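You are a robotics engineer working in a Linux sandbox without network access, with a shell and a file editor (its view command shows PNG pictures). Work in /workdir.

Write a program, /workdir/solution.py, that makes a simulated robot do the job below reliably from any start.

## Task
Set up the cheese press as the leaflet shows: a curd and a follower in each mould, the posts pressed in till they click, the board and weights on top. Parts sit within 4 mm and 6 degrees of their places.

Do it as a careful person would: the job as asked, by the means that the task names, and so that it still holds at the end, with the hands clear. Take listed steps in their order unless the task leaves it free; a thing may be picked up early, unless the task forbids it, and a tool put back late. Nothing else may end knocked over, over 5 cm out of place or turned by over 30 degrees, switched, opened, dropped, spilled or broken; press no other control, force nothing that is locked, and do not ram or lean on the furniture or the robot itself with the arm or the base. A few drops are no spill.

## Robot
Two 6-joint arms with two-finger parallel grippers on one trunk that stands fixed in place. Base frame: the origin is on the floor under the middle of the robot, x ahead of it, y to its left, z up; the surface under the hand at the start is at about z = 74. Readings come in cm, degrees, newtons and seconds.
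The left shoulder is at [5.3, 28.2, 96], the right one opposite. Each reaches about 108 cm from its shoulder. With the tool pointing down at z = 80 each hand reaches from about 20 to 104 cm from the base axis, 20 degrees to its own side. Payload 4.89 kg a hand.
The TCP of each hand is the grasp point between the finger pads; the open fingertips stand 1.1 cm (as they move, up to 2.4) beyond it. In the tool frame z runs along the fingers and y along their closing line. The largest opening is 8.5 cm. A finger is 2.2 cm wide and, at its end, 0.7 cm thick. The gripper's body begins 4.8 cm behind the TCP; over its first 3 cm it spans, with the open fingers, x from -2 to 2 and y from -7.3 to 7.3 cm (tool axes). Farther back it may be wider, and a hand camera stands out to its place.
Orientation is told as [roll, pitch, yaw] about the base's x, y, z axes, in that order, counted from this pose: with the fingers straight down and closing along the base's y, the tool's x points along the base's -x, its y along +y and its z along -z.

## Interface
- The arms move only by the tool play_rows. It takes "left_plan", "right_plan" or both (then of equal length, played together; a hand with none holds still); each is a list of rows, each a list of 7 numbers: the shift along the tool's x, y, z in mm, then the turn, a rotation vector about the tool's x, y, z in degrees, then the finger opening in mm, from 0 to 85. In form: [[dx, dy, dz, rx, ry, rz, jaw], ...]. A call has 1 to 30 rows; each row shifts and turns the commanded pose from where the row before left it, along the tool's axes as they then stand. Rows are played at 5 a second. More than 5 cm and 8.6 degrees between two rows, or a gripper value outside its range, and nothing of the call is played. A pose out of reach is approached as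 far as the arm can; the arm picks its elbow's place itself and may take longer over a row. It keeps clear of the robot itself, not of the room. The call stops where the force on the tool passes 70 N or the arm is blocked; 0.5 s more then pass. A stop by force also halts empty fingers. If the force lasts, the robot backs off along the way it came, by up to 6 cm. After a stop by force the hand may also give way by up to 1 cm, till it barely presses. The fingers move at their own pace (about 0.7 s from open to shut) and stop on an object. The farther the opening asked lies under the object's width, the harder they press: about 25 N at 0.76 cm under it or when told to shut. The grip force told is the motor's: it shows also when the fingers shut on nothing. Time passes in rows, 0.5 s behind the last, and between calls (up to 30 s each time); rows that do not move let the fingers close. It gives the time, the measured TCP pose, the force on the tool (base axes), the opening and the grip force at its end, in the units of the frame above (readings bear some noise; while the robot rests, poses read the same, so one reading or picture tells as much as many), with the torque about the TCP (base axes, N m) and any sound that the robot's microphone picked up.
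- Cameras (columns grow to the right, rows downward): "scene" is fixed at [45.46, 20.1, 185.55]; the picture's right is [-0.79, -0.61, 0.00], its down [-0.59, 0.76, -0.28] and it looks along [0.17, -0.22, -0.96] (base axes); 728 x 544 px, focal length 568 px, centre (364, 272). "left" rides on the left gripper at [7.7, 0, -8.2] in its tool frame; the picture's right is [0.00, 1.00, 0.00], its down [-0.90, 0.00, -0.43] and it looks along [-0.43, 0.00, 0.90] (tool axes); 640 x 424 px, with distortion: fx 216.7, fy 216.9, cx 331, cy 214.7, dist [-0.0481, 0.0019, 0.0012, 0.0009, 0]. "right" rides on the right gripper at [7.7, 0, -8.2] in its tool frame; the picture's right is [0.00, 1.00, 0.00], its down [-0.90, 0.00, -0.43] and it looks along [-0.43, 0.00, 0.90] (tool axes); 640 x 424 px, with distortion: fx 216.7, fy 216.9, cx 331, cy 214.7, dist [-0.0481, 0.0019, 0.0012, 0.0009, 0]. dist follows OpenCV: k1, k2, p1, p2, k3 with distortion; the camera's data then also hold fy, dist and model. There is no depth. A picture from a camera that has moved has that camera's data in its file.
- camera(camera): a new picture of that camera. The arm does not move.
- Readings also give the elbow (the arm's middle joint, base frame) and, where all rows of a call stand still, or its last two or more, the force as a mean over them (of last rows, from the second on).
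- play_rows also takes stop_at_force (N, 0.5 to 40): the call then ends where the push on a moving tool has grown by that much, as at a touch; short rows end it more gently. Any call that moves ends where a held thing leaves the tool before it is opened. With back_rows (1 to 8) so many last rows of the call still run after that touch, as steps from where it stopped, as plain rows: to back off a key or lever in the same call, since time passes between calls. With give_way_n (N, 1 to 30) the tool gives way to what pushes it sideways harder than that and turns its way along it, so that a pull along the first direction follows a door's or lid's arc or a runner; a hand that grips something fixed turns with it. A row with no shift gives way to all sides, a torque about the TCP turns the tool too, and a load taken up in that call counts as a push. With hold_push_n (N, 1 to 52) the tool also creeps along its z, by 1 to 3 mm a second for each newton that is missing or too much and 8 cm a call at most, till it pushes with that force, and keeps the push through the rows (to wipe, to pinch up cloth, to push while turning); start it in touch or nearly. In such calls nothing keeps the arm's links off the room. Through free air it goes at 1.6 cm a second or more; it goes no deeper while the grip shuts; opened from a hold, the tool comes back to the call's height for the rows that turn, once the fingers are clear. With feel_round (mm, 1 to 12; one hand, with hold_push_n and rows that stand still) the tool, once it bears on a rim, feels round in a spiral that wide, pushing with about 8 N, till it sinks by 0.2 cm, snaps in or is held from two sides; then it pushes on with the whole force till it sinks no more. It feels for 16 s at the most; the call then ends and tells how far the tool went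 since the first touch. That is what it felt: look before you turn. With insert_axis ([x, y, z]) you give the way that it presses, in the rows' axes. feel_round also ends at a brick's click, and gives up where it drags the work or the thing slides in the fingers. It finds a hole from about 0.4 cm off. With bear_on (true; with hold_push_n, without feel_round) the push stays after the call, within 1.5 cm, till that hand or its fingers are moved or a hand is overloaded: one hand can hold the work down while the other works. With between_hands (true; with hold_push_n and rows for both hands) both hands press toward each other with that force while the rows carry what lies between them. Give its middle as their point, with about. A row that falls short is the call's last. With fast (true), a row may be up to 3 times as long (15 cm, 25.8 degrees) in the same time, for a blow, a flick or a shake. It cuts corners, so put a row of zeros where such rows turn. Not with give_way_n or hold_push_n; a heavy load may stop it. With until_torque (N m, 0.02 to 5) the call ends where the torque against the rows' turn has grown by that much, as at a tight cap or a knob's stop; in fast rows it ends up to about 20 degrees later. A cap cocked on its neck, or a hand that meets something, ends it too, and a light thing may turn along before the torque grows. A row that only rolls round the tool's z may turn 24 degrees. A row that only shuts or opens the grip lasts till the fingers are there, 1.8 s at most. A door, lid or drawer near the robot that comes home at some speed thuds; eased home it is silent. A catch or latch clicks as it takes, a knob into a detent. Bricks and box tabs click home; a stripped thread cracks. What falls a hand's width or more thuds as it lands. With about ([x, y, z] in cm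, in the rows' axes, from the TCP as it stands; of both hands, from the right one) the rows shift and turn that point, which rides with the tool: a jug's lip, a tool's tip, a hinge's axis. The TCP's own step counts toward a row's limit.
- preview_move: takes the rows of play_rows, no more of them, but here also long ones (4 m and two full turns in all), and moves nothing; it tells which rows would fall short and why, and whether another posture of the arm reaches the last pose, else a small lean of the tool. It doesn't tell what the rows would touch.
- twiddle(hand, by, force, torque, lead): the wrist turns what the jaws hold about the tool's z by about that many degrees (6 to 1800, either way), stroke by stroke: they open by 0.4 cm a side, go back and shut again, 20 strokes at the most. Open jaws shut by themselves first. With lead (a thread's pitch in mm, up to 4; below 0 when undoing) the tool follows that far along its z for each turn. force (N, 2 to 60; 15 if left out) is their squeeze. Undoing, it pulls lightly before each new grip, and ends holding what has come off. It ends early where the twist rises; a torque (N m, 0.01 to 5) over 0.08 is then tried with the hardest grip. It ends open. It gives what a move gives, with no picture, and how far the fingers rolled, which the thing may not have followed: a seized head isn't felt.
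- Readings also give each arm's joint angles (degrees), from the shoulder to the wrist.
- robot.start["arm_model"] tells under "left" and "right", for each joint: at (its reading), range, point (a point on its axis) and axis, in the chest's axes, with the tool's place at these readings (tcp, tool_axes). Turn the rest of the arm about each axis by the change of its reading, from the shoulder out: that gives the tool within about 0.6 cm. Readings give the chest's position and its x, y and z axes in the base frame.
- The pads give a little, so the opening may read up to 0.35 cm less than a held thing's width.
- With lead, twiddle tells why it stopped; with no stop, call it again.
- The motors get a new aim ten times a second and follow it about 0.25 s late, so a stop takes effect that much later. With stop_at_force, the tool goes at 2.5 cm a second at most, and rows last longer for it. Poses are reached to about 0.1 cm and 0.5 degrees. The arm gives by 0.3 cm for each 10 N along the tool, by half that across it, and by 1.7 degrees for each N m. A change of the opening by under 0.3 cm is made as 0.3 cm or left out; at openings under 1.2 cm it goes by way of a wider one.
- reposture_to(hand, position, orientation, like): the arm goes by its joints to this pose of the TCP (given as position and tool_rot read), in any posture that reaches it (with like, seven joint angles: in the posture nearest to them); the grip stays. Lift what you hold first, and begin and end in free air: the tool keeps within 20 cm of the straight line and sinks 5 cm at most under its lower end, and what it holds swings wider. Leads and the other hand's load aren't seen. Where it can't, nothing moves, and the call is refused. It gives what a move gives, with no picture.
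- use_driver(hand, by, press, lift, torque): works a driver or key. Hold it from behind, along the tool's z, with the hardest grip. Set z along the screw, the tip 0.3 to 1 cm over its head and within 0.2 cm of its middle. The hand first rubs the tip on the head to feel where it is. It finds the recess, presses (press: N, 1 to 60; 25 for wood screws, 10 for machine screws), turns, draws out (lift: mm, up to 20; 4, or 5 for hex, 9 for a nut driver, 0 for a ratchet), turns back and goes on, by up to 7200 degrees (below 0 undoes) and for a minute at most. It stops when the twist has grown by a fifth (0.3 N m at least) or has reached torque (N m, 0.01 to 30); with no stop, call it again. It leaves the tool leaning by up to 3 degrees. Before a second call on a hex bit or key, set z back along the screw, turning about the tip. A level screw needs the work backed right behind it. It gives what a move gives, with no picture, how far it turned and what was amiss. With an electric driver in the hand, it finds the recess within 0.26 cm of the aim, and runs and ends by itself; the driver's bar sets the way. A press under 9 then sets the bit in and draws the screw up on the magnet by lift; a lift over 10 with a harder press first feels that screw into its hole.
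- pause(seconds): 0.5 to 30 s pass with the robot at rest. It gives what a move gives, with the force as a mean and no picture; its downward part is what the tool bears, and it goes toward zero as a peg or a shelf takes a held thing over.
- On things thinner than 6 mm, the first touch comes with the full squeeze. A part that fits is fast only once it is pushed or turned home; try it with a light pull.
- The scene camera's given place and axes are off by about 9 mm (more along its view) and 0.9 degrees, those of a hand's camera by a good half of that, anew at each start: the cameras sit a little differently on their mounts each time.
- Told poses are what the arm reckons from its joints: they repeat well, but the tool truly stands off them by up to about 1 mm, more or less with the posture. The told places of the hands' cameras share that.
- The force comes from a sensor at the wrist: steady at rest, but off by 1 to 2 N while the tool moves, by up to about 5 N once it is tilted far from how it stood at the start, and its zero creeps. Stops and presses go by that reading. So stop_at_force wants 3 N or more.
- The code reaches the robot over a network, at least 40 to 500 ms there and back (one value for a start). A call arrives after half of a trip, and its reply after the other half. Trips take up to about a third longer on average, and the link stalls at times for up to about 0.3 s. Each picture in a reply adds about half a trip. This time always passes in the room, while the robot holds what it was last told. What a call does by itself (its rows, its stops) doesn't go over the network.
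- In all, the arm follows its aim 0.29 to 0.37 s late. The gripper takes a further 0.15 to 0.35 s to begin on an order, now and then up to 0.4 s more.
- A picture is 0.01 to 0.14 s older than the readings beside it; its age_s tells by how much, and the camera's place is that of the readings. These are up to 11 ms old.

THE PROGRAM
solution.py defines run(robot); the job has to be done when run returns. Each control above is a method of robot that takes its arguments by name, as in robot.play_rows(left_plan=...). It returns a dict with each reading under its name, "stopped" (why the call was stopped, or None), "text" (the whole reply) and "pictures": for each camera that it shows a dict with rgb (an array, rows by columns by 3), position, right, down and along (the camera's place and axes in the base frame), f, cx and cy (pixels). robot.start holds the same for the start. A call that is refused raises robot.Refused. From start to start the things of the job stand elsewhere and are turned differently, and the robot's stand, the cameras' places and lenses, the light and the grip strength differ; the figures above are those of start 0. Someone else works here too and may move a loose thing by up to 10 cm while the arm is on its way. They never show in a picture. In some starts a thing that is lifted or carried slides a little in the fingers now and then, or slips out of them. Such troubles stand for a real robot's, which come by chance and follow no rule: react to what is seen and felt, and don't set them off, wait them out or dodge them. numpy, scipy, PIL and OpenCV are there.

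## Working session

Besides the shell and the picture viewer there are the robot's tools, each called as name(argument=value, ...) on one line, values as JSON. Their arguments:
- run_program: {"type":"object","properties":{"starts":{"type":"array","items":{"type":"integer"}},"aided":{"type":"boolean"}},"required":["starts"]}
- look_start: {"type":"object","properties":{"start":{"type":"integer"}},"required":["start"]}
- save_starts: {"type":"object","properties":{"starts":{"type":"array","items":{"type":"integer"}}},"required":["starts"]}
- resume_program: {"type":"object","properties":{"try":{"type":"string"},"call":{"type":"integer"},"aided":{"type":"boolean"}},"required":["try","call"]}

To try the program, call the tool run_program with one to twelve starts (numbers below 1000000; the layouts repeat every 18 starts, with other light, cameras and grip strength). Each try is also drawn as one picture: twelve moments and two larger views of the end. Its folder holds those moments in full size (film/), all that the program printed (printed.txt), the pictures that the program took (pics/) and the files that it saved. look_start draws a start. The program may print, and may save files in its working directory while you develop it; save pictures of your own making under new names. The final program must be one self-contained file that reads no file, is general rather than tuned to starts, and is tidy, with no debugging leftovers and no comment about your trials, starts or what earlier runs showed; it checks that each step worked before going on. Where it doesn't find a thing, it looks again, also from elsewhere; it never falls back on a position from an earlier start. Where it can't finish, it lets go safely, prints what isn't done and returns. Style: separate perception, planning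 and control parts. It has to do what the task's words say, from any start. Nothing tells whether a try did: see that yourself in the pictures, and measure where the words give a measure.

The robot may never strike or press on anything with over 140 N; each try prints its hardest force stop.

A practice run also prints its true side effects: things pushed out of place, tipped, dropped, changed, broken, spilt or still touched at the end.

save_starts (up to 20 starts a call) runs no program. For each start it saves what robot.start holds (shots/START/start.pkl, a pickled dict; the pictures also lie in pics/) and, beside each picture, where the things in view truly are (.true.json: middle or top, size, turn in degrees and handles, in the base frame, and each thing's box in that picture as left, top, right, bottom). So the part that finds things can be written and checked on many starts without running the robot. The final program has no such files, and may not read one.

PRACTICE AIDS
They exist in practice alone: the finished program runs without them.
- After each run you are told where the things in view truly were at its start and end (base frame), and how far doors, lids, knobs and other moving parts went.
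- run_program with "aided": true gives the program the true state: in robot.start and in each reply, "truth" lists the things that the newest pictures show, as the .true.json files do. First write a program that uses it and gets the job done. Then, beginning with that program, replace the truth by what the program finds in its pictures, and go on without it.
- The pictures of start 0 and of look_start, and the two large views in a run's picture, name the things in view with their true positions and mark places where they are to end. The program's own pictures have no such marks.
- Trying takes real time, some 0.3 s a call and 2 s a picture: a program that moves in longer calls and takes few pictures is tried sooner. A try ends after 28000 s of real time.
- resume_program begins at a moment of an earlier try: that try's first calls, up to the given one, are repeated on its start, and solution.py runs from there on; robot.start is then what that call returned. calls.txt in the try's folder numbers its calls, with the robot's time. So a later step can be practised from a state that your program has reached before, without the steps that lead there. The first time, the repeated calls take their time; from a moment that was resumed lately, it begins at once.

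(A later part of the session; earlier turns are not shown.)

```bash
cd /workdir && sed -n 1,520p src/b_perception.py
```

```text
# =============================================================================
# Perception
# =============================================================================

@dataclass(eq=False)
class Thing:
    shape: Shape
    pose: np.ndarray
    match: float = 0.0      # share of its edges that the last pictures bore out
    shown: float = 0.0      # how many of its edge points they should have shown
    misses: tuple = ()      # closing lines with which the fingers have failed to take it

    @property
    def middle(self):
        return apply(self.pose, self.shape.middle)

    @property
    def fallen(self):
        return tilt(self.pose) > 5 or self.pose[2, 3] > TABLE_Z + 1.3

    @property
    def refuted(self):
        return self.shown > 40 and self.match < 0.38

    def distance(self, points):
        return self.shape.distance(apply(inverse(self.pose), points))


def ramp(value, low, high):
    return np.clip((value - low) / (high - low), 0, 1)


def greyness(red, blue):
    return ramp(red, 0.07, 0.14) * ramp(red, 0.40, 0.31) * ramp(blue, -0.16, -0.08)


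# Each colour as a function of redness, blueness and brightness against the table's green.
COLOURS = {
    "table": lambda r, b, v: ramp(abs(r), 0.12, 0.07) * ramp(abs(b), 0.16, 0.10),
    "wood": lambda r, b, v: ramp(r, 0.10, 0.18) * ramp(b, -0.04, -0.10),
    "brown": lambda r, b, v: ramp(r - b, 0.30, 0.90),
    "deep brown": lambda r, b, v: ramp(r - b, 0.58, 0.80),
    "blue": lambda r, b, v: ramp(b - r, 0.18, 0.45),
    "steel": lambda r, b, v: greyness(r, b) * ramp(b, -0.04, 0.04),
    "white": lambda r, b, v: greyness(r, b) * (0.6 + 0.4 * ramp(v, -0.3, 0.1)),
    "paper": lambda r, b, v: greyness(r, b + 0.08),
    "cream": lambda r, b, v: (ramp(r, 0.08, 0.16) * ramp(r, 0.42, 0.33) * ramp(b, -0.24, -0.16)
                              * ramp(v - 2 * b, -0.35, -0.05)),
    "iron": lambda r, b, v: ramp(r + b, 0.10, 0.24) * ramp(b, -0.02, 0.06) * ramp(v, 0.0, -0.35),
}
STRICTER = {POST: "deep brown", PEG_ROW: "deep brown"}
# The mix of red, green and blue in which a top face stands out from its surroundings.
CHANNELS = {"wood": (0.8, 0.2, 0.0), "steel": (0.3, 0.0, 0.7)}
DARK = 3.8
PLAIN_GREEN = (-0.21, -0.14)        # the table's tint without a cast
WORK_AREA = (55, -45), (95, 45)     # a patch before the robot that is mostly bare table


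def log_colour(rgb):
    level = np.log(cv2.GaussianBlur(rgb.astype(np.float32), (0, 0), 0.8) + 8)
    return np.dstack([level[..., 0] - level[..., 1], level[..., 2] - level[..., 1], level[..., 1]])


def commonest(colours):
    """The commonest tint among the colours that aren't dark, with the usual brightness."""
    red, blue, level = colours[colours[..., 2] > DARK].T
    counts, bins, _ = np.histogram2d(red, blue, np.linspace(-1, 1, 201))
    peak = np.unravel_index(cv2.GaussianBlur(counts, (0, 0), 2).argmax(), counts.shape)
    return np.append(bins[list(peak)], np.median(level))


def table_colour(colours, usual):
    """The colour of the green table top in a picture; the usual one if little of it shows."""
    green = (abs(colours - usual)[..., :2].max(axis=-1) < 0.1) & (colours[..., 2] > DARK)
    return np.median(colours[green], axis=0) if green.mean() > 0.03 else usual


class View:
    """A picture with its camera. mount corrects the camera's told pose."""

    def __init__(self, picture, mount, usual_green=None):
        left, _, right = np.linalg.svd(np.array([picture[k] for k in ("right", "down", "along")]).T)
        self.told = frame(left @ right, picture["position"])
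        self.pose = self.told @ mount
        self.focal = np.array([picture["f"], picture.get("fy", picture["f"])])
        self.centre = np.array([picture["cx"], picture["cy"]]) - 0.5
        self.lens = picture.get("dist", np.zeros(5))
        self.rgb = cv2.GaussianBlur(np.asarray(picture["rgb"], np.float32), (0, 0), 0.6)
        colour = log_colour(np.asarray(picture["rgb"]))
        if usual_green is None:
            chart = Chart(self, *WORK_AREA, TABLE_Z)
            usual_green = commonest(sample(colour, chart.pixels)[chart.seen])
        self.green = table_colour(colour[::3, ::3], usual_green)
        self.colour = colour - self.green
        burnt = ramp(colour[..., 2:], 5.45, 5.55)     # a camera's cast is lost in the highlights
        self.colour[..., :2] += burnt * (self.green[:2] - PLAIN_GREEN)
        self.tool = None        # for a hand's camera: the tool's pose
        self.gripper = []       # and the gripper, as a thing that hides others
        self._cues = {}

    def cue(self, colour):
        """For each pixel, how well it fits this colour (0 to 1)."""
        if colour not in self._cues:
            self._cues[colour] = COLOURS[colour](*self.colour.transpose(2, 0, 1)).astype(np.float32)
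        return self._cues[colour]

    def project(self, points):
        local = apply(inverse(self.pose), points)
        depth = np.maximum(local[..., 2], 0.01)
        x, y = local[..., 0] / depth, local[..., 1] / depth
        k1, k2, p1, p2, k3 = self.lens
        r2 = np.minimum(x * x + y * y, 6.0)
        gain = 1 + r2 * (k1 + r2 * (k2 + r2 * k3)) + np.clip(2 * (p1 * y + p2 * x), -0.1, 0.1)
        return np.stack([x * gain + p2 * r2, y * gain + p1 * r2], -1) * self.focal + self.centre

    def holds(self, pixels, border=3):
        return np.all((pixels > border) & (pixels < np.array(self.rgb.shape[1::-1]) - border), -1)

    def hidden(self, points, things):
        """Which points lie behind or in any of the things."""
        eye, hidden = self.pose[:3, 3], np.zeros(len(points), bool)
        sights = (points - eye) / norm(points - eye)[:, None]
        for thing in things:
            way = thing.middle - eye
            near = ~hidden & (way @ way - (sights @ way) ** 2 < thing.shape.span ** 2)
            if near.any():
                start, ends = (apply(inverse(thing.pose), at) for at in (eye, points[near]))
                hidden[near] = np.any([pierces(start, ends, faces, 0.12)
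                                       for faces in thing.shape.faces], axis=0)
        return hidden

    def sees(self, points, others):
        """Which points lie in the picture, hidden neither by the gripper nor by other things."""
        seen = self.holds(self.project(points))
        seen[seen] = ~self.hidden(points[seen], [*self.gripper, *others])
        return seen


def sample(image, pixels):
    pixels = np.clip(pixels, -9999, 9999).astype(np.float32)
    return cv2.remap(image, pixels[..., 0], pixels[..., 1], cv2.INTER_LINEAR,
                     borderMode=cv2.BORDER_REPLICATE)


def pierces(eye, ends, faces, margin):
    """Which lines of sight pass through a convex piece before they get to their ends."""
    start = faces[:, :3] @ eye + faces[:, 3] - margin
    rate = (ends - eye) @ faces[:, :3].T + 1e-12
    crossing = -start / rate
    enter = np.where(rate < 0, crossing, 0).max(axis=1)
    leave = np.where(rate > 0, crossing, 1).min(axis=1)
    return np.maximum(enter, 0) < np.minimum(leave, 1 - 3 * abs(margin) / norm(ends - eye))


def silhouette(view, solid, pose):
    """Points on the outline of a convex piece, with the outward directions in the picture."""
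    pixels = view.project(apply(pose, solid))
    hull = cv2.convexHull(np.clip(pixels, -2000, 2000).astype(np.float32), returnPoints=False)[:, 0]
    hull = np.append(hull, hull[0])
    sides = np.diff(pixels[hull], axis=0)
    run = np.append(0, np.cumsum(norm(sides) + 1e-9))
    at = np.linspace(0, run[-1], int(np.clip(run[-1] / 2.5, 8, 200)), endpoint=False)
    side = np.searchsorted(run, at, "right") - 1
    share = (at - run[side]) / np.diff(run)[side]
    depth = np.maximum(apply(inverse(view.pose) @ pose, solid)[hull, 2], 0.01)
    share = (share * depth[side] / (share * depth[side] + (1 - share) * depth[side + 1]))[:, None]
    points = solid[hull[side]] * (1 - share) + solid[hull[side + 1]] * share
    return points, sides[side, ::-1] * [1, -1] / np.diff(run)[side, None]


def top_edge(view, edge, pose):
    """Outward directions in the picture for an edge of the top face, and a weight for each."""
    points, steps = edge
    pixels = view.project(apply(pose, points))
    along = view.project(apply(pose, points + 0.01 * np.cross(UP, steps))) - pixels
    across = view.project(apply(pose, points + 0.01 * steps)) - pixels
    normals = along[:, ::-1] * [1, -1] / (norm(along)[:, None] + 1e-12)
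    spacing = norm(along) * 100 * norm(points[1] - points[0])
    return normals * np.sign((normals * across).sum(1))[:, None], np.minimum(spacing / 2, 1)


def model_edges(view, shape, pose):
    """The edges that a shape shows: points, directions, weights, and which are top edges."""
    eye = apply(inverse(pose), view.pose[:3, 3])
    found = []
    if not shape.rims:
        for index, solid in enumerate(shape.solids):
            points, normals = silhouette(view, solid, pose)
            found.append((points, normals, np.ones(len(points)), False, index))
    for edge in shape.rims + shape.holes:
        normals, weights = top_edge(view, edge, pose)
        sight = eye - edge[0]
        weights *= sight[:, 2] > 0.15 * norm(sight)
        if any(edge is rim for rim in shape.rims) and shape.colour == "wood":
            feet = edge[0] * [1, 1, 0] + shape.foot * UP
            low, high = view.project(apply(pose, [feet, edge[0]]))
            flank = ((low - high) * normals).sum(1)
            found.append((feet, normals, weights * (flank > 0.2) * ramp(flank, 14, 5), False, 0))
            weights *= np.where((flank > 0.2) & (flank < 3.5), 0.1, 1)    # two edges blur into one
        found.append((edge[0], normals, weights, True, 0))
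    for points, _, weights, _, own in found:
        for index, faces in enumerate(shape.faces):
            if index != own:
                weights *= ~pierces(eye, points, faces, -0.02)
                if not shape.rims:
                    weights *= ~pierces(eye, 2 * points - eye, faces, -0.02)
    points, normals, weights = (np.concatenate([part[k] for part in found]) for k in range(3))
    on_top = np.concatenate([np.full(len(part[0]), part[3]) for part in found])
    return points, normals, weights, on_top


def find_edges(view, shape, pixels, normals, on_top, reach):
    """Searches along each direction for the shape's edge; gives its offset and its strength."""
    offsets = np.arange(-reach - 2, reach + 2.1, 0.5)
    lines = pixels[:, None] + offsets[:, None] * normals[:, None]
    aside = (normals[:, ::-1] * [1, -1])[:, None]
    rgb = sum(sample(view.rgb, lines + k * aside) for k in (-1, 0, 1)) / 3
    cue = sample(view.cue(shape.colour), lines)
    drop = (rgb[:, 3:-5] - rgb[:, 5:-3]) / (rgb.mean(axis=(1, 2), keepdims=True) + 30)
    inside, outside = np.maximum(cue[:, :-8], cue[:, 2:-6]), cue[:, 8:]
    top = on_top[:, None]
    channel = CHANNELS.get(shape.colour, (0.33, 0.34, 0.33))
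    slope = np.where(top, np.maximum(drop @ channel, 0), norm(drop) / 1.5)
    strength = slope * np.where(top, 0.3 + 0.7 * inside, inside * (1 - 0.75 * outside))
    offsets = offsets[4:-4]
    peak = np.zeros_like(slope, bool)
    peak[:, 1:-1] = (slope[:, 1:-1] >= slope[:, :-2]) & (slope[:, 1:-1] > slope[:, 2:])
    merit = np.sqrt(strength) * peak * np.exp(-0.5 * (offsets / reach) ** 2)
    rows, best = np.arange(len(pixels)), np.clip(merit.argmax(1), 1, len(offsets) - 2)
    before, at, after = (slope[rows, best + k] for k in (-1, 0, 1))
    fine = np.clip(0.25 * (after - before) / (2 * at - before - after + 1e-9), -0.25, 0.25)
    return offsets[best] + fine, ramp(strength[rows, best] * peak[rows, best], 0.004, 0.02)


SWELL = 0.3     # pixels by which blur may move all edges of a thing in or out


@dataclass
class Edges:
    """A thing's edges as measured in one view."""
    points: np.ndarray      # on the model, in the base frame
    gains: np.ndarray       # pixels that the model's edge moves for each cm
    offsets: np.ndarray     # pixels from the model's edge to the picture's
    visible: np.ndarray     # the weight that each point would have if its edge were plain
    weights: np.ndarray

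    @property
    def hits(self):
        return self.weights * ramp(abs(self.offsets), 1.6, 0.8)

    def slopes(self, pivot):
        """How the edges move as the thing shifts along and turns about the pivot's axes."""
        lever = np.cross(self.points - pivot[:3, 3], self.gains)
        return np.c_[self.gains @ pivot[:3, :3], np.radians(lever @ pivot[:3, :3])]

    def weigh(self, slopes, reach):
        """The slopes, weighted for a least-squares step, less what a common swell explains."""
        trust = self.weights / (1 + (self.offsets / (0.3 * reach)) ** 2) ** 2 / (0.5 * reach) ** 2
        return (slopes - trust @ slopes / (trust.sum() + SWELL ** -2)).T * trust


def measure_edges(view, shape, pose, others, reach):
    points, normals, weights, on_top = model_edges(view, shape, pose)
    points = apply(pose, points)
    weights = weights * view.sees(points, others)
    pixels = view.project(points)
    offsets, strength = find_edges(view, shape, pixels, normals, on_top, reach)
    gains = np.stack([((view.project(points + step) - pixels) * normals).sum(1) * 100
                      for step in np.eye(3) * 0.01], axis=1)
    return Edges(points, gains, offsets, weights, weights * strength)


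def borne_out(measured):
    """The share of the expected edges that the pictures show at their places."""
    hits = sum(edges.hits.sum() for edges in measured)
    return hits / max(sum(edges.visible.sum() for edges in measured), 12.0)


def without(thing, things):
    return [other for other in things if other is not thing]


ON_TABLE = (3, 3, 0.001, 0.01, 0.01, 10)
NUDGED = (0.2, 0.2, 0.001, 0.01, 0.01, 1)
ANYHOW = (3, 3, 1, 15, 15, 15)
FIXED = (0.01,) * 6
NARROW = (4, 3, 2, 2)
WIDE = (10, 7, 5) + NARROW[1:]
WIDER = (20, 16, 12) + WIDE
WIDEST = (36, 30, 24) + WIDER


def fit(views, thing, others=(), spread=ON_TABLE, reaches=WIDE, pivot=None):
    """Fits a thing's pose to the edges in the views and returns it as a new Thing.

    spread tells how far it may be off along and about the pivot's axes.
    """
    pivot = shift(*thing.middle) if pivot is None else pivot
    others = without(thing, others)
    stiffness, step, pose = np.diag(1 / np.square(spread)), np.zeros(6), thing.pose
    for reach in reaches:
        normal, pull = stiffness.copy(), -stiffness @ step
        for view in views:
            edges = measure_edges(view, thing.shape, pose, others, reach)
            slopes = edges.slopes(pivot @ shift(*step[:3]))
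            weighted = edges.weigh(slopes, reach)
            normal += weighted @ slopes
            pull += weighted @ edges.offsets
        step += np.linalg.solve(normal, pull)
        pose = pivot @ small_move(step) @ inverse(pivot) @ thing.pose
    measured = [measure_edges(view, thing.shape, pose, others, 2) for view in views]
    return Thing(thing.shape, pose, borne_out(measured), sum(e.visible.sum() for e in measured))


def fit_mount(views, things, others, spread, reaches):
    """Fits how a camera sits on its mount, along with the poses of the things that it saw.

    Corrects the views, and returns the mount, the things, and how well each view agrees.
    """
    mount, poses = inverse(views[0].told) @ views[0].pose, [thing.pose for thing in things]
    stiffness = np.diag(1 / np.square([0.7] * 6 + list(spread) * len(things)))
    total = np.r_[mount[:3, 3], rotation_vector(mount), np.zeros(6 * len(things))]
    for reach in reaches:
        normal, pull, agreement = stiffness.copy(), -stiffness @ total, []
        for view in views:
            measured = [measure_edges(view, thing.shape, pose, others, reach)
                        for thing, pose in zip(things, poses)]
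            agreement.append(borne_out(measured))
            for index, edges in enumerate(measured):
                slopes = np.zeros((len(edges.points), len(total)))
                slopes[:, :6] = -edges.slopes(view.pose)
                slopes[:, 6 * index + 6:6 * index + 12] = edges.slopes(shift(*poses[index][:3, 3]))
                weighted = edges.weigh(slopes, reach)
                normal += weighted @ slopes
                pull += weighted @ edges.offsets
        steps = np.linalg.solve(normal, pull).reshape(-1, 6)
        total += steps.ravel()
        mount = mount @ small_move(steps[0])
        poses = [frame((turn(*step[3:]) @ pose)[:3, :3], pose[:3, 3] + step[:3])
                 for pose, step in zip(poses, steps[1:])]
        for view in views:
            view.pose = view.told @ mount
    return mount, [Thing(t.shape, pose) for t, pose in zip(things, poses)], agreement


@lru_cache(maxsize=None)
def inner_points(shape):
    """Points spread through a shape's inside."""
    points = np.random.default_rng(0).uniform(shape.corners.min(0), shape.corners.max(0), (900, 3))
    return points[shape.distance(points) < -0.15][:120]


def colour_share(view, thing, others, colour=None):
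    """The share of a thing that shows in its own or the given colour; None if mostly hidden."""
    points = apply(thing.pose, inner_points(thing.shape))
    seen = view.sees(points, without(thing, others))
    if seen.mean() < 0.4:
        return None
    cue = view.cue(colour or thing.shape.colour)
    return float(sample(cue, view.project(points[seen])[None]).mean())


class Chart:
    """A view redrawn as a map of a level plane."""
    CELL = 0.3

    def __init__(self, view, low, high, z):
        self.view, self.low, self.z = view, np.asarray(low, float), z
        xs, ys = (np.arange(a, b, self.CELL) for a, b in zip(low, high))
        self.points = np.stack(np.meshgrid(xs, ys, [z]), axis=-1)[:, :, 0]
        self.pixels = view.project(self.points)
        self.seen = view.holds(self.pixels, 0)

    def cue(self, colour):
        return sample(self.view.cue(colour), self.pixels) * self.seen

    def fill(self, outline):
        return cv2.fillConvexPoly(np.zeros(self.seen.shape, np.uint8),
                                  ((outline - self.low) / self.CELL).astype(np.int32), 1)

    def cells(self, points):
        """The cells behind which these points appear."""
        eye = self.view.pose[:3, 3]
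        scale = (eye[2] - self.z) / np.maximum(eye[2] - points[..., 2:], 0.5)
        return (eye[:2] + (points[..., :2] - eye[:2]) * scale - self.low) / self.CELL

    def draw(self, things, size=None, corner=(0, 0)):
        image = np.zeros(self.seen.shape if size is None else size, np.uint8)
        for thing in things:
            for solid in thing.shape.solids:
                cells = (self.cells(apply(thing.pose, solid)) - corner) * 8
                cv2.fillConvexPoly(image, cv2.convexHull(cells.astype(np.int32)), 1, shift=3)
        return image

    def slide(self, cue, thing, reach):
        """Slides the thing's silhouette over the cue; gives the best overlap and that pose."""
        cells, room = self.cells(apply(thing.pose, thing.shape.corners)), int(reach / self.CELL)
        corner = np.floor(cells.min(0)).astype(int) - 4
        size = np.minimum(np.ceil(cells.max(0)).astype(int) + 5 - corner, 300)
        inside = self.draw([thing], size[::-1], corner)
        band = cv2.dilate(inside, cv2.getStructuringElement(cv2.MORPH_ELLIPSE, (7, 7))) - inside
        template = (inside / max(inside.sum(), 1) - 0.6 * band / max(band.sum(), 1))
        move = np.float32([[1, 0, room - corner[0]], [0, 1, room - corner[1]]])
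        window = cv2.warpAffine(cue, move, tuple(int(n) for n in size + 2 * room))
        _, score, _, at = cv2.minMaxLoc(
            cv2.matchTemplate(window, template.astype(np.float32), cv2.TM_CCORR))
        return score, shift(*(np.array(at) - room) * self.CELL) @ thing.pose


def find_table(view):
    """The corners of the table top's outline."""
    chart = Chart(view, (10, -110), (160, 110), TABLE_Z)
    green = cv2.morphologyEx((chart.cue("table") > 0.5).astype(np.uint8), cv2.MORPH_OPEN,
                             np.ones((5, 5), np.uint8))
    _, labels, stats, _ = cv2.connectedComponentsWithStats(cv2.dilate(green, np.ones((7, 7))))
    areas = stats[1:, cv2.CC_STAT_AREA]
    large = np.isin(labels, 1 + np.flatnonzero(areas > 0.15 * areas.max())) & (green > 0)
    return cv2.convexHull(chart.points[large][:, :2].astype(np.float32))[:, 0]


def inset(outline, point):
    """How far a point lies inside an outline."""
    return cv2.pointPolygonTest(outline, (float(point[0]), float(point[1])), True)


def resting(shape, attitude, at=(0, 0)):
    """The pose in which a shape lies on the table so turned, with its middle over a point."""
    middle = apply(attitude, shape.middle)
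    lowest = apply(attitude, shape.corners)[:, 2].min()
    return shift(at[0] - middle[0], at[1] - middle[1], TABLE_Z - lowest) @ attitude


def find_leaflet(view, table):
    """The leaflet's stand, found by the patch of the table that it hides; or None."""
    def covered(pose):
        return cue[(chart.draw([Thing(LEAFLET, pose)]) & shown) > 0]

    chart = Chart(view, table.min(0), table.max(0), TABLE_Z)
    shown = chart.fill(table) & chart.seen & (1 - chart.draw(view.gripper))
    cue = (chart.cue("paper") - chart.cue("table") - 0.3) * shown
    column, row = cv2.minMaxLoc(cv2.GaussianBlur(cue, (0, 0), 6 / chart.CELL))[3]
    pose = resting(LEAFLET, turn(), chart.points[row, column])
    for step in np.geomspace(8, 0.2, 30):
        pose = max((pose @ shift(x, y) @ turn(z=2 * angle)
                    for x, y, angle in product((0, step, -step), repeat=3)),
                   key=lambda guess: covered(guess).sum())
    return Thing(LEAFLET, pose) if covered(pose).sum() * chart.CELL ** 2 > 150 else None


def distinct(things, least, points=None):
    """The things, best first, without those that lie within a distance of a better one."""
    kept = []
    for thing in sorted(things, key=lambda thing: -thing.match):
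        marks = thing.shape.corners if points is None else points
        poses = [aligned(thing.shape.period, thing.pose, other.pose) for other in kept]
        if all(norm(apply(pose, marks) - apply(thing.pose, marks)).max() > least for pose in poses):
            kept.append(thing)
    return kept


def search(view, shape, table, known, around=None):
    """All places where the view shows this shape standing on the table, best first."""
    low, high = (table.min(0) - 8, table.max(0) + 8) if around is None else (
        around[:2] - 16 - shape.radius, around[:2] + 16 + shape.radius)
    chart = Chart(view, low, high, TABLE_Z + min(shape.height / 2, 3))
    on_table = chart.fill(table)
    cue = (chart.cue(shape.colour) * (1 - chart.draw(known + view.gripper))
           * cv2.dilate(on_table, np.ones((9, 9))))
    girth, reach = min(np.ptp(shape.solids[0], axis=0)[:2]), 0.6 * shape.radius
    mass = cv2.GaussianBlur(cue * on_table, (0, 0), 0.25 * girth / chart.CELL)
    found = []
    for _ in range(8 if shape.period else 60):
        _, most, _, cell = cv2.minMaxLoc(mass)
        if most < 0.4:
            break
        cv2.circle(mass, cell, int(1.4 * reach / chart.CELL), 0, -1)
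        guesses = [Thing(shape, resting(shape, turn(z=angle), chart.points[cell[::-1]]))
                   for angle in np.arange(0, shape.period or 1, 5)]
        overlap, pose = max((chart.slide(cue, guess, reach) for guess in guesses),
                            key=lambda slid: slid[0])
        if overlap > 0.3:
            thing = fit([view], Thing(shape, pose), known, reaches=(6, 4, 3, 2))
            thing.match *= np.sqrt(overlap * (colour_share(view, thing, known) or 0))
            found += [thing] if inset(table, thing.middle) > -1 else []
    return distinct(found, 0.8 * girth, shape.middle)


def find_by_outline(view, thing, reach=12):
    """Where near its place a large thing's silhouette fits best. A rough camera pose will do."""
    room = reach + thing.shape.radius + 3
    chart = Chart(view, thing.middle[:2] - room, thing.middle[:2] + room, thing.middle[2])
    cue = chart.cue(thing.shape.colour) - 0.3 * chart.cue("table")
    overlap, pose = max((chart.slide(cue, Thing(thing.shape, thing.pose @ turn(z=angle)), reach)
                         for angle in range(-60, 61, 2)), key=lambda slid: slid[0])
    return Thing(thing.shape, pose, overlap)


def fit_hand_mount(views, base, things):
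    """Fits a hand camera's mount to views of the base, on a map that may be off as a whole.

    Gives the mount, the base and the board as fitted, the other things, and the views' agreement.
    """
    def corrected(found, *shapes):
        change = found.pose @ inverse(base.pose)
        moved = [Thing(thing.shape, change @ thing.pose) for thing in things]
        marks = [thing for shape in shapes for thing in moved if thing.shape is shape]
        return marks, [thing for thing in moved if thing not in marks]

    def remount(mount):
        for view in views:
            view.pose = view.told @ mount

    tries = []
    for depth in (0.0, 1.3, -1.3):
        remount(shift(z=depth))
        found = find_by_outline(views[0], base)
        tries.append(fit_mount(views, *corrected(found, BASE), ON_TABLE, WIDEST))
    mount, (found,), _ = max(tries, key=lambda outcome: np.mean(outcome[2]))
    remount(mount)
    marks, others = corrected(found, BASE, BOARD)
```

```bash
cd /workdir && sed -n 520,990p src/b_perception.py
```

```text
    marks, others = corrected(found, BASE, BOARD)
    marks = [locate(views, mark, others) for mark in marks]
    marks = [mark for mark in marks if mark.shape is BASE or mark.match > 0.4]
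    mount, marks, agreement = fit_mount(views, marks, others, ON_TABLE, WIDE)
    return mount, marks, others, agreement


def evidence(view, points, shape, table, known):
    """How much a view speaks for a new thing of this shape at each point, and how much against.

    Its colour says nothing before the floor, the leaflet or a known thing that looks alike.
    """
    eye, sides = view.pose[:3, 3], ConvexHull(table).equations
    behind = eye + (points - eye) * (eye[2] - TABLE_Z) / np.maximum(eye[2] - points[:, 2:], 0.5)
    alike = [thing for thing in known if thing.shape.colour in (shape.colour, "paper")]
    unlike = [thing for thing in known if thing not in alike and thing.shape is not BASE]
    telling = ((behind[:, :2] @ sides[:, :2].T + sides[:, 2]).max(1) < 0) & (
        ~view.hidden(behind, alike) | (view.hidden(behind, unlike) & (shape is BOARD)))
    pixels = np.rint(view.project(points)).astype(int)
    seen = view.sees(points, known)
    cue = view.cue(STRICTER.get(shape, shape.colour))[pixels[:, 1] * seen, pixels[:, 0] * seen]
    return seen * cue * telling, seen * (1 - cue)


def likely_places(views, shape, table, known, count=10):
    """Points above the table at which the views agree best on something new of a shape's colour."""
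    low, high = np.append(table.min(0), TABLE_Z + 0.8), np.append(table.max(0), TABLE_Z + 24)
    cell = 0.6 if shape in (POST, PEG_ROW) else 1.0
    grid = np.stack(np.meshgrid(*map(np.arange, low, high, [cell] * 3), indexing="ij"), axis=-1)
    columns, colour = grid.reshape(-1, grid.shape[2], 3), STRICTER.get(shape, shape.colour)
    votes = sum(sample(view.cue(colour), view.project(columns)) > 0.5 for view in views)
    points = columns[votes > 1]
    for thing in known:
        near = norm(points - thing.middle) < thing.shape.span
        points = np.vstack([points[~near], points[near][thing.distance(points[near]) > 0.4]])
    support, denial = np.sum([evidence(view, points, shape, table, known) for view in views], 0)
    values = support / (support + denial + 1)
    for _ in range(count):
        if values.max(initial=0) > 0.4:
            place = points[values.argmax()]
            values *= norm(points - place) > max(5, shape.span)
            yield place


@lru_cache(maxsize=None)
def skin(shape):
    """Points spread over a shape's surface, counted from its middle, and their normals."""
    area = sum(ConvexHull(solid).area for solid in shape.solids)
    points = surface_points(shape.solids, np.sqrt(area / 220))
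    normals = np.stack([shape.distance(points + step) - shape.distance(points - step)
                        for step in 0.1 * np.eye(3)], axis=1)
    return points - shape.middle, normals / np.maximum(norm(normals), 0.1)[:, None]


def cover(views, shape, place, table, known, count=32):
    """Poses near a place in which a shape covers most of what is new in the views, best first."""
    charts = [Chart(view, place[:2] - 2.5 * shape.span, place[:2] + 2.5 * shape.span, place[2])
              for view in views]
    maps = [np.float32(evidence(chart.view, chart.points.reshape(-1, 3), shape, table, known))
            .reshape(2, *chart.seen.shape) for chart in charts]

    def covered(turns, middles, blur):
        points, normals = (part @ turns.swapaxes(1, 2) for part in skin(shape))
        points, total = points + middles[:, None], 0.0
        for chart, (support, denial) in zip(charts, maps):
            gain = cv2.GaussianBlur(support - ramp(blur, 0.5, 0.1) * denial, (0, 0),
                                    blur / chart.CELL)
            sights = chart.view.pose[:3, 3] - middles
            facing = np.maximum(normals @ (sights / norm(sights)[:, None])[..., None], 0)[..., 0]
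            total += (facing * sample(gain, chart.cells(points))).mean(1)
        return total - 0.05 * np.maximum(TABLE_Z - blur - points[..., 2].min(1), 0)

    random, tries = np.random.default_rng(0), np.linspace(0, 1, 10)
    turns, middles = Rotation.random(count, random_state=0).as_matrix(), np.tile(place, (count, 1))
    freedom = np.linspace(0.1, 2, count * len(tries))[:, None]
    for size in np.geomspace(0.5 * shape.span, 0.15, 45):
        steps = (random.normal(0, size, (count, len(tries), 6)) * tries[:, None]).reshape(-1, 6)
        nudges = Rotation.from_rotvec(steps[:, 3:] * freedom / shape.span).as_matrix()
        turns = nudges @ turns.repeat(len(tries), axis=0)
        middles = middles.repeat(len(tries), axis=0) + steps[:, :3]
        scores = covered(turns, middles, size / 3)
        best = scores.reshape(count, -1).argmax(1) + np.arange(count) * len(tries)
        turns, middles, scores = turns[best], middles[best], scores[best]
    return distinct([Thing(shape, frame(*pose) @ shift(*-shape.middle), score)
                     for *pose, score in zip(turns, middles, scores)], 0.25 * shape.span)


def upended(thing):
    body = inner_points(thing.shape)[:, 2].mean() if thing.shape.period else thing.shape.middle[2]
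    return Thing(thing.shape, thing.pose @ shift(z=2 * body) @ turn(y=180))


def shaken(thing, random):
    span = thing.shape.span
    step = small_move(random.normal(0, [0.12 * span] * 3 + [170 / span] * 3))
    return Thing(thing.shape, shift(*thing.middle) @ step @ shift(*-thing.middle) @ thing.pose)


def ends_borne_out(view, thing, others):
    """How well a view bears out the outline of a thing's two ends."""
    edges = measure_edges(view, thing.shape, thing.pose, others, 2)
    ends = abs((edges.points - thing.middle) @ thing.pose[:3, 2]) > thing.shape.height / 3
    return ends @ (edges.weights * np.exp(-2 * edges.offsets ** 2) - 0.35 * edges.visible)


def holes_borne_out(view, mould, others):
    """How plainly a view shows a mould's staggered rows of drain holes at their heights."""
    outward, sight = circle(1, 0, count=8 * DRAINS_IN_ROW), view.pose[:3, 3] - mould.middle
    facing = ramp(outward @ mould.pose[:3, :3].T @ sight / norm(sight), 0.3, 0.6)
    rows = apply(mould.pose, [MOULD.radius * outward + z * UP for z in DRAIN_ROWS])
    level = sample(view.colour, view.project(rows))[..., 2]
    dip = np.clip((np.roll(level, 4, 1) + np.roll(level, -4, 1)) / 2 - level, -0.15, 0.15)
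    seen = view.sees(rows.reshape(-1, 3), others).reshape(dip.shape)
    row, column = np.indices(dip.shape)
    return abs((dip * facing * seen * np.exp(1j * np.pi * (row + column / 4))).sum())


def right_way_round(views, thing, others):
    """Fits a thing anew with either end first, and keeps the way that the views bear out."""
    others = without(thing, others)
    ways = (thing, upended(thing)) if thing.shape in (POST, MOULD) else (thing,)
    shifts = np.arange(-2, 2.1, 0.5) if thing.shape is POST else (0.0,)
    agreement = holes_borne_out if thing.shape is MOULD else ends_borne_out
    return max((fit(views, Thing(way.shape, way.pose @ shift(z=z)), others, ANYHOW, (5,) + NARROW)
                for way in ways for z in shifts),
               key=lambda guess: sum(agreement(view, guess, others) for view in views))


def clash(one, other):
    """Whether the middle of either thing lies well inside the other."""
    return any(b.distance(apply(a.pose, inner_points(a.shape).mean(0))) < -0.45
               for a, b in ((one, other), (other, one)))


def has_room(thing, others):
    """Whether a thing can be where it is, neither in the table nor in something solid."""
    points = apply(thing.pose, inner_points(thing.shape))
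    solid = [other for other in others if other.shape not in HOLLOW or other.shape is thing.shape]
    return (points[:, 2].min() > TABLE_Z - 0.3
            and all((other.distance(points) < -0.1).mean() < 0.12 for other in solid))


def nearest_views(views, point):
    return sorted(views, key=lambda view: norm(view.pose[:2, 3] - point[:2]))[:5]


def guess_poses(views, shape, table, known):
    """Groups of guesses at a stray part's pose, one group for each of the likeliest places."""
    if shape is BOARD:
        for guesses in islice(guess_poses(views, PEG_ROW, table, known), 2):
            yield [Thing(BOARD, way.pose) for pegs in guesses for way in (pegs, upended(pegs))
                   if tilt(way.pose) < 90]
    groups = {}
    for place in likely_places(views, shape, table, known):
        best, *others = cover(nearest_views(views, place), shape, place, table, known)[:12]
        upright = swing(best.pose[:3, 2], UP) @ frame(best.pose[:3, :3]) @ shift(*-shape.middle)
        groups[best] = [best, *others, *(Thing(shape, shift(*middle) @ upright)
                                         for middle in np.linspace(place, best.middle, 3))]
    yield from (groups[best] for best in distinct(groups, 2.5, shape.middle)[:4])


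def find_stray(views, shape, table, known):
    """A part that may stand, lie or lean anywhere, from views from all round; or None."""
    @lru_cache(maxsize=None)
    def merit(thing):
        shares = [colour_share(view, thing, known) for view in views]
        shares = [share for share in shares if share is not None]
        level = abs(thing.pose[2, 3] - TABLE_Z) + tilt(thing.pose) < 0.1
        colour = np.sqrt(np.sum(shares) / (len(shares) + 0.3))
        return has_room(thing, known) * (thing.match + 0.08 * level) * colour

    def best_of(guesses):
        """Fits the guesses in the nearest views and the best few, either way up, in all."""
        guesses = [upended(guess) if shape.rims and tilt(guess.pose) > 90 else guess
                   for guess in guesses]
        rough = [fit(nearest_views(views, guess.middle), guess, known, ANYHOW,
                     WIDER if shape.rims else WIDE) for guess in guesses]
        return max((fit(views, way, known, ANYHOW, (6, 5) + NARROW)
                    for thing in sorted(rough, key=lambda thing: -thing.match)[:3]
                    for way in (thing, upended(thing))), key=merit)

    known = known + [Thing(RAILS, thing.pose) for thing in known
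                     if thing.shape is BASE and shape in (POST, BOARD)]
    found = [fit(nearest_views(views, thing.middle), thing, known, reaches=NARROW)
             for thing in search(views[0], shape, table, known)[:3] if shape is not POST]
    if max(map(merit, found), default=0) < 0.8:
        random = np.random.default_rng(0)
        for guesses in chain(guess_poses(views, shape, table, known), [[]] * 8):
            leads = sorted(found, key=merit)[-3:]
            if guesses or leads:
                found.append(best_of(guesses or [shaken(lead, random) for lead in leads * 4]))
                if merit(found[-1]) > 0.75:
                    break
    best = max(found, key=merit, default=None)
    if best is None or merit(best) < 0.45:
        return None
    if shape in (POST, MOULD) and tilt(best.pose) > 0.1:
        return right_way_round(views, best, known)
    return upended(best) if shape in (CURD, WEIGHT) and tilt(best.pose) > 90 else best


def gap_to_front(views, base):
    """The base's pose, turned so that the gap between its rails lies on its -y side."""
    def rail_contrast(side):
        grid = np.stack(np.meshgrid(np.linspace(-1.2, 1.2, 7), side * np.linspace(3.4, 6.2, 15),
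                                    [BASE_TOP + 0.3]), axis=-1)[:, :, 0]
        points = apply(base.pose, grid)
        profiles = [sample(view.rgb, view.project(points)).mean(axis=(1, 2))
                    for view in views if view.sees(points.reshape(-1, 3), []).all()]
        return np.median([(np.linspace(p[0], p[-1], 15) - p).max() for p in profiles] or [0])
    return base.pose if rail_contrast(1) > rail_contrast(-1) else base.pose @ turn(z=180)


def best_fit(views, thing, others, ways):
    """Fits a thing in ever freer ways, each of which has to be clearly better to count."""
    best = fit(views, thing, others, *ways[0])
    for way in ways[1:]:
        if best.match < 0.8:
            other = fit(views, best, without(thing, others), *way)
            best = other if other.match > best.match + 0.12 + 3 / (other.shown + 1) else best
    return best


def locate(views, thing, others):
    """A thing's pose in close views, at or near where it was thought to be."""
    return best_fit(views, thing, others,
                    [(ON_TABLE, NARROW), (ON_TABLE, WIDE), (ON_TABLE, WIDER), (ANYHOW, WIDE)])


def slide_in_fingers(view, thing, others):
    """How far a held thing has sunk, judged by those of its edges that this would move."""
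    def merit(depth):
        edges = measure_edges(view, thing.shape, shift(z=-depth) @ thing.pose, others, 2)
        telling = np.minimum(abs(edges.gains[:, 2]) / 8, 1) ** 2
        return (telling @ edges.hits) / max(telling @ edges.visible, 3) + 0.2 * (abs(depth) < 0.2)
    depths = np.arange(-0.35, min(2.2, 0.7 * thing.shape.height), 0.07)
    depth = depths[np.convolve(list(map(merit, depths)), [1, 2, 3, 2, 1], "same").argmax()]
    return depth if abs(depth) > 0.25 else 0.0


def squashed(load):
    """The shape of a held part: the fingers flatten a curd a little."""
    if load.shape is not CURD:
        return load.shape
    across = load.pose[1, :3]
    return replace(CURD, solids=[CURD.corners - 0.06 * np.outer(CURD.corners @ across, across)])


PLAY_IN_FINGERS = {BOARD: ((0.15, 0.1, 0.4, 1, 1, 5), WIDER),
                   PAN: ((0.1, 0.1, 0.1, 1, 1, 1), (6, 5) + NARROW)}


def locate_held(view, load, pads, others):
    """The pose in the tool frame of what the fingers hold. A post's slide does not show."""
    thing, pivot = Thing(squashed(load), view.tool @ load.pose), view.tool @ pads
    if load.shape is not POST:
        thing.pose = shift(z=-slide_in_fingers(view, thing, others)) @ thing.pose
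    spread, reaches = PLAY_IN_FINGERS.get(load.shape, ((0.1, 0.1, 0.02, 0.5, 0.5, 0.01), NARROW))
    found = fit([view], thing, others, spread, reaches, pivot)
    if found.match < 0.6:
        spread = np.multiply(spread, (1, 1, 5, 2, 10, 1))
        swivelled = [Thing(thing.shape, pivot @ turn(y=angle) @ inverse(pads) @ load.pose)
                     for angle in range(-24, 25, 6)]
        other = max((fit([view], guess, others, spread, WIDE, pivot) for guess in swivelled),
                    key=lambda guess: guess.match)
        found = other if other.match > max(found.match + 0.25, 0.6) else found
    return replace(found, shape=load.shape, pose=inverse(view.tool) @ found.pose)


def is_gone(view, thing, others):
    """Whether the view shows that a thing is no longer at its place."""
    own, green = (colour_share(view, thing, others, colour) for colour in (None, "table"))
    if own is None or (own > 0.25 and green < 0.25):
        return False
    return fit([view], thing, others, reaches=NARROW).match < 0.4


def looks_empty(view, mould):
    """Whether a mould is dark and colourless where a curd's top should be; None if hidden."""
    eye = apply(inverse(mould.pose), view.pose[:3, 3])
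    top = np.vstack([circle(radius, MOULD_FLOOR + CURD.height) for radius in (0.6, 1.2, 1.8)])
    mouth = top + (eye - top) * (MOULD.height - top[0, 2]) / (eye[2] - top[0, 2])
    top = top[(norm(mouth[:, :2]) < 2.5) & view.sees(apply(mould.pose, top), [])]
    if len(top) < 15:
        return None
    inside, rim = (np.median(sample(view.colour, view.project(apply(mould.pose, points))[None]), 1)
                   for points in (top, circle(2.89, MOULD.height)))
    _, yellower, darker = (rim - inside)[0]
    return bool(yellower < 0.09 and darker > 0.8)


@dataclass(eq=False)
class Seat:
    """A place for a part, in the frame of the part that gives it its position."""
    shape: Shape
    offset: np.ndarray
    entry: float = 0.0          # how far above the seat the part first meets its guides
    support: "Seat" = None
    thing: Thing = None

    @property
    def pose(self):
        return self.offset if self.support is None else self.support.thing.pose @ self.offset

    def holds(self, thing):
        error = inverse(self.pose) @ thing.pose
        corners = apply(error, self.shape.corners[self.shape.corners[:, 2] == 0])
        play = 0.9 if self.shape is POST else 0.4       # an upright post that low is in its socket
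        return (norm(error[:2, 3]) < play and corners[:, 2].max() < 0.35 and tilt(error) < 5
                and abs(wrap(heading(error), self.shape.period or 1)) < 5)

    def inspect(self, views, others):
        """The part as the views show it at this seat (or None), and whether it sits right."""
        thing = Thing(self.shape, self.pose)
        if self.shape is CURD and self.support is not None:
            return (None, False) if looks_empty(views[0], self.support.thing) else (thing, True)
        found = locate(views, thing, others)
        if self.shape is PAN or len(views) > 1:
            free = fit(views, found, others, ANYHOW)
            found = found if self.holds(free) else free
        if found.match < 0.4:
            return None, False
        return found, self.support is None or self.holds(found)


def press_seats(base):
    """The seats of the press in the leaflet's order, the far ones of each kind first."""
    def remoteness(spot):
        return -norm(apply(base.thing.pose, [*spot, 0])[:2])

    pan = Seat(PAN, shift(z=BASE_TOP), 0.6, base)
    rings = sorted(((x, 0) for x in RINGS), key=remoteness)
    moulds = [Seat(MOULD, shift(*at, PAN_FLOOR), PAN.height - PAN_FLOOR, pan) for at in rings]
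    fillings = [Seat(shape, shift(z=z), MOULD.height - z, mould) for shape, z in (
        (CURD, MOULD_FLOOR), (FOLLOWER, MOULD_FLOOR + CURD.height)) for mould in moulds]
    posts = [Seat(POST, shift(*at, BASE_TOP - TENON), TENON, base)
             for at in sorted(SOCKETS, key=remoteness)]
    stack = BASE_TOP + PAN_FLOOR + MOULD_FLOOR + CURD.height + FOLLOWER.height
    board = Seat(BOARD, shift(z=stack), BASE_TOP - TENON + POST.height - stack, base)
    weights = [Seat(WEIGHT, shift(x, 0, BOARD_TOP), BOARD.height - BOARD_TOP, board) for x in PEGS]
    return [pan] + moulds + fillings + posts + [board] + weights


class Bench:
    """What is known of the table and the things on it."""

    def __init__(self, view):
        self.table = find_table(view)
        leaflet = find_leaflet(view, self.table)
        self.things = [leaflet] if leaflet else []
        self.base = Seat(BASE, np.eye(4))
        self.seats = []
        self.add_standing([view], (0.7, 0.6))

    def loose(self, *shapes):
        seated = [seat.thing for seat in self.seats]
        return [thing for thing in self.things if thing.shape in shapes and thing not in seated]

    def due(self):
        """The vacant seats of the kind that is next."""
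        vacant = [seat for seat in self.seats if seat.thing is None]
        return [seat for seat in vacant if seat.shape is vacant[0].shape]

    def missing(self):
        return [shape for shape, count in STOCK.items()
                if sum(thing.shape is shape for thing in self.things) < count]

    def move(self, thing, pose):
        """Notes a new pose for a thing and for all that stands on it."""
        change = pose @ inverse(thing.pose)
        for seat in self.seats:
            if seat.thing is not None and seat.support.thing is thing:
                self.move(seat.thing, change @ seat.thing.pose)
        thing.pose = pose

    def drop_gone(self, view):
        """Forgets the loose parts that have left their places, and returns them."""
        parts = self.loose(*(seat.shape for seat in self.seats))
        gone = [thing for thing in parts if is_gone(view, thing, self.things)]
        self.things = [thing for thing in self.things if thing not in gone]
        return gone

    def add_standing(self, views, least_matches):
        """Adds those of the missing things that stand in the views, the plainest first."""
        for least in least_matches:
            found = [thing for shape, view in product(self.missing(), views) if shape is not POST
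                     for thing in search(view, shape, self.table, self.things)]
            for thing in sorted(found, key=lambda thing: -thing.match):
                if (thing.match > least and thing.shape in self.missing()
                        and not any(clash(thing, other) for other in self.things)):
                    self.add(thing)

    def add(self, thing):
        self.things.append(thing)
        if thing.shape is BASE:
            self.base.thing = thing
        if thing.shape is RACK and not any(other.shape is POST for other in self.things):
            self.things += [Thing(POST, thing.pose @ shift(x, 0, RACK_TOP - TENON))
                            for x in RACK_SLOTS]

    def review(self, views):
        """Corrects the map from views from all round, and finds the parts that are missing."""
        for thing in self.loose(BASE, *(seat.shape for seat in self.seats)):
            found = locate(nearest_views(views, thing.middle), thing, self.things)
            if found.match > 0.5:
                self.move(thing, found.pose)
            elif found.refuted and thing.shape is not BASE:
                self.things.remove(thing)
        for seat in self.due():
            for thing in self.loose(seat.shape):
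                if norm(thing.pose[:3, 3] - seat.pose[:3, 3]) < 1.5:
                    found, right = seat.inspect(nearest_views(views, thing.middle),
                                                without(thing, self.things))
                    if right:
                        seat.thing, thing.pose = thing, found.pose
        for shape in self.missing():
            while shape in self.missing() and self.add_stray(views, shape):
                pass

    def add_stray(self, views, shape):
        """Adds a part wherever it has got to, be it into a seat; tells whether it was found."""
        due = [seat for seat in self.due() if seat.shape is shape]
        thing = None
        for seat in due if shape is CURD else ():
            verdicts = [looks_empty(view, seat.support.thing) for view in views]
            if verdicts.count(False) > verdicts.count(True):
                thing = Thing(CURD, seat.pose)
        stray = find_stray(views, shape, self.table, self.things)
        if stray is not None and not (thing and clash(thing, stray)):
            thing = stray
        if thing is None:
            return False
        self.add(thing)
        for seat in due:
            if seat.holds(thing):
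                seat.thing = thing
        return True

    def follow_base(self, view):
        """Finds the base again if a view from afar shows that it was moved."""
        base = self.base.thing
        if base is None or not fit([view], base, self.things, reaches=NARROW[2:]).refuted:
            return
        others = [thing for thing in self.loose(*STOCK) if thing is not base]
        for found in search(view, BASE, self.table, others, around=base.middle)[:1]:
            self.move(base, aligned(BASE.period, base.pose, found.pose))

    def refit(self, view, seat, held=()):
        """Corrects the press's pose from a close view; tells whether it is still about there."""
        fits = []
        for support in dict.fromkeys((self.base, seat.support)):
            freer = (ON_TABLE, WIDE) if support is self.base else (NUDGED, WIDE[1:])
            fits.append(best_fit([view], support.thing, [*self.things, *held],
                                 [(NUDGED, NARROW[2:]), freer]))
            if fits[-1].match > 0.5:
                self.move(support.thing, fits[-1].pose)
        return any(found.match > 0.5 for found in fits) or not any(found.refuted for found in fits)

    def free_spots(self, view, thing):
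        """Places on the bare table where a thing could be set down, turned in various ways."""
        chart = Chart(view, self.table.min(0), self.table.max(0), TABLE_Z)
        bare = (chart.cue("table") > 0.3) | (cv2.dilate(chart.draw([thing]), np.ones((7, 7))) > 0)
        bare = cv2.morphologyEx(bare.astype(np.uint8), cv2.MORPH_CLOSE, np.ones((3, 3)))
        bare = cv2.erode(bare * chart.fill(self.table), np.ones((9, 9)), borderValue=0)
        ways = [turn(z=angle) for angle in np.arange(0, thing.shape.period or 1, 30)]
        if tilt(thing.pose) > 45 and thing.shape in LYING:
            lying = [turn(z=angle) @ turn(y=LYING[thing.shape]) for angle in range(0, 360, 90)]
            ways = lying if thing.shape is POST else ways + lying
        spots = [resting(thing.shape, attitude, at)
                 for at in chart.points[::16, ::16][bare[::16, ::16] > 0] for attitude in ways]
        return [pose for pose in spots if bare[chart.draw([Thing(thing.shape, pose)]) > 0].all()]
```

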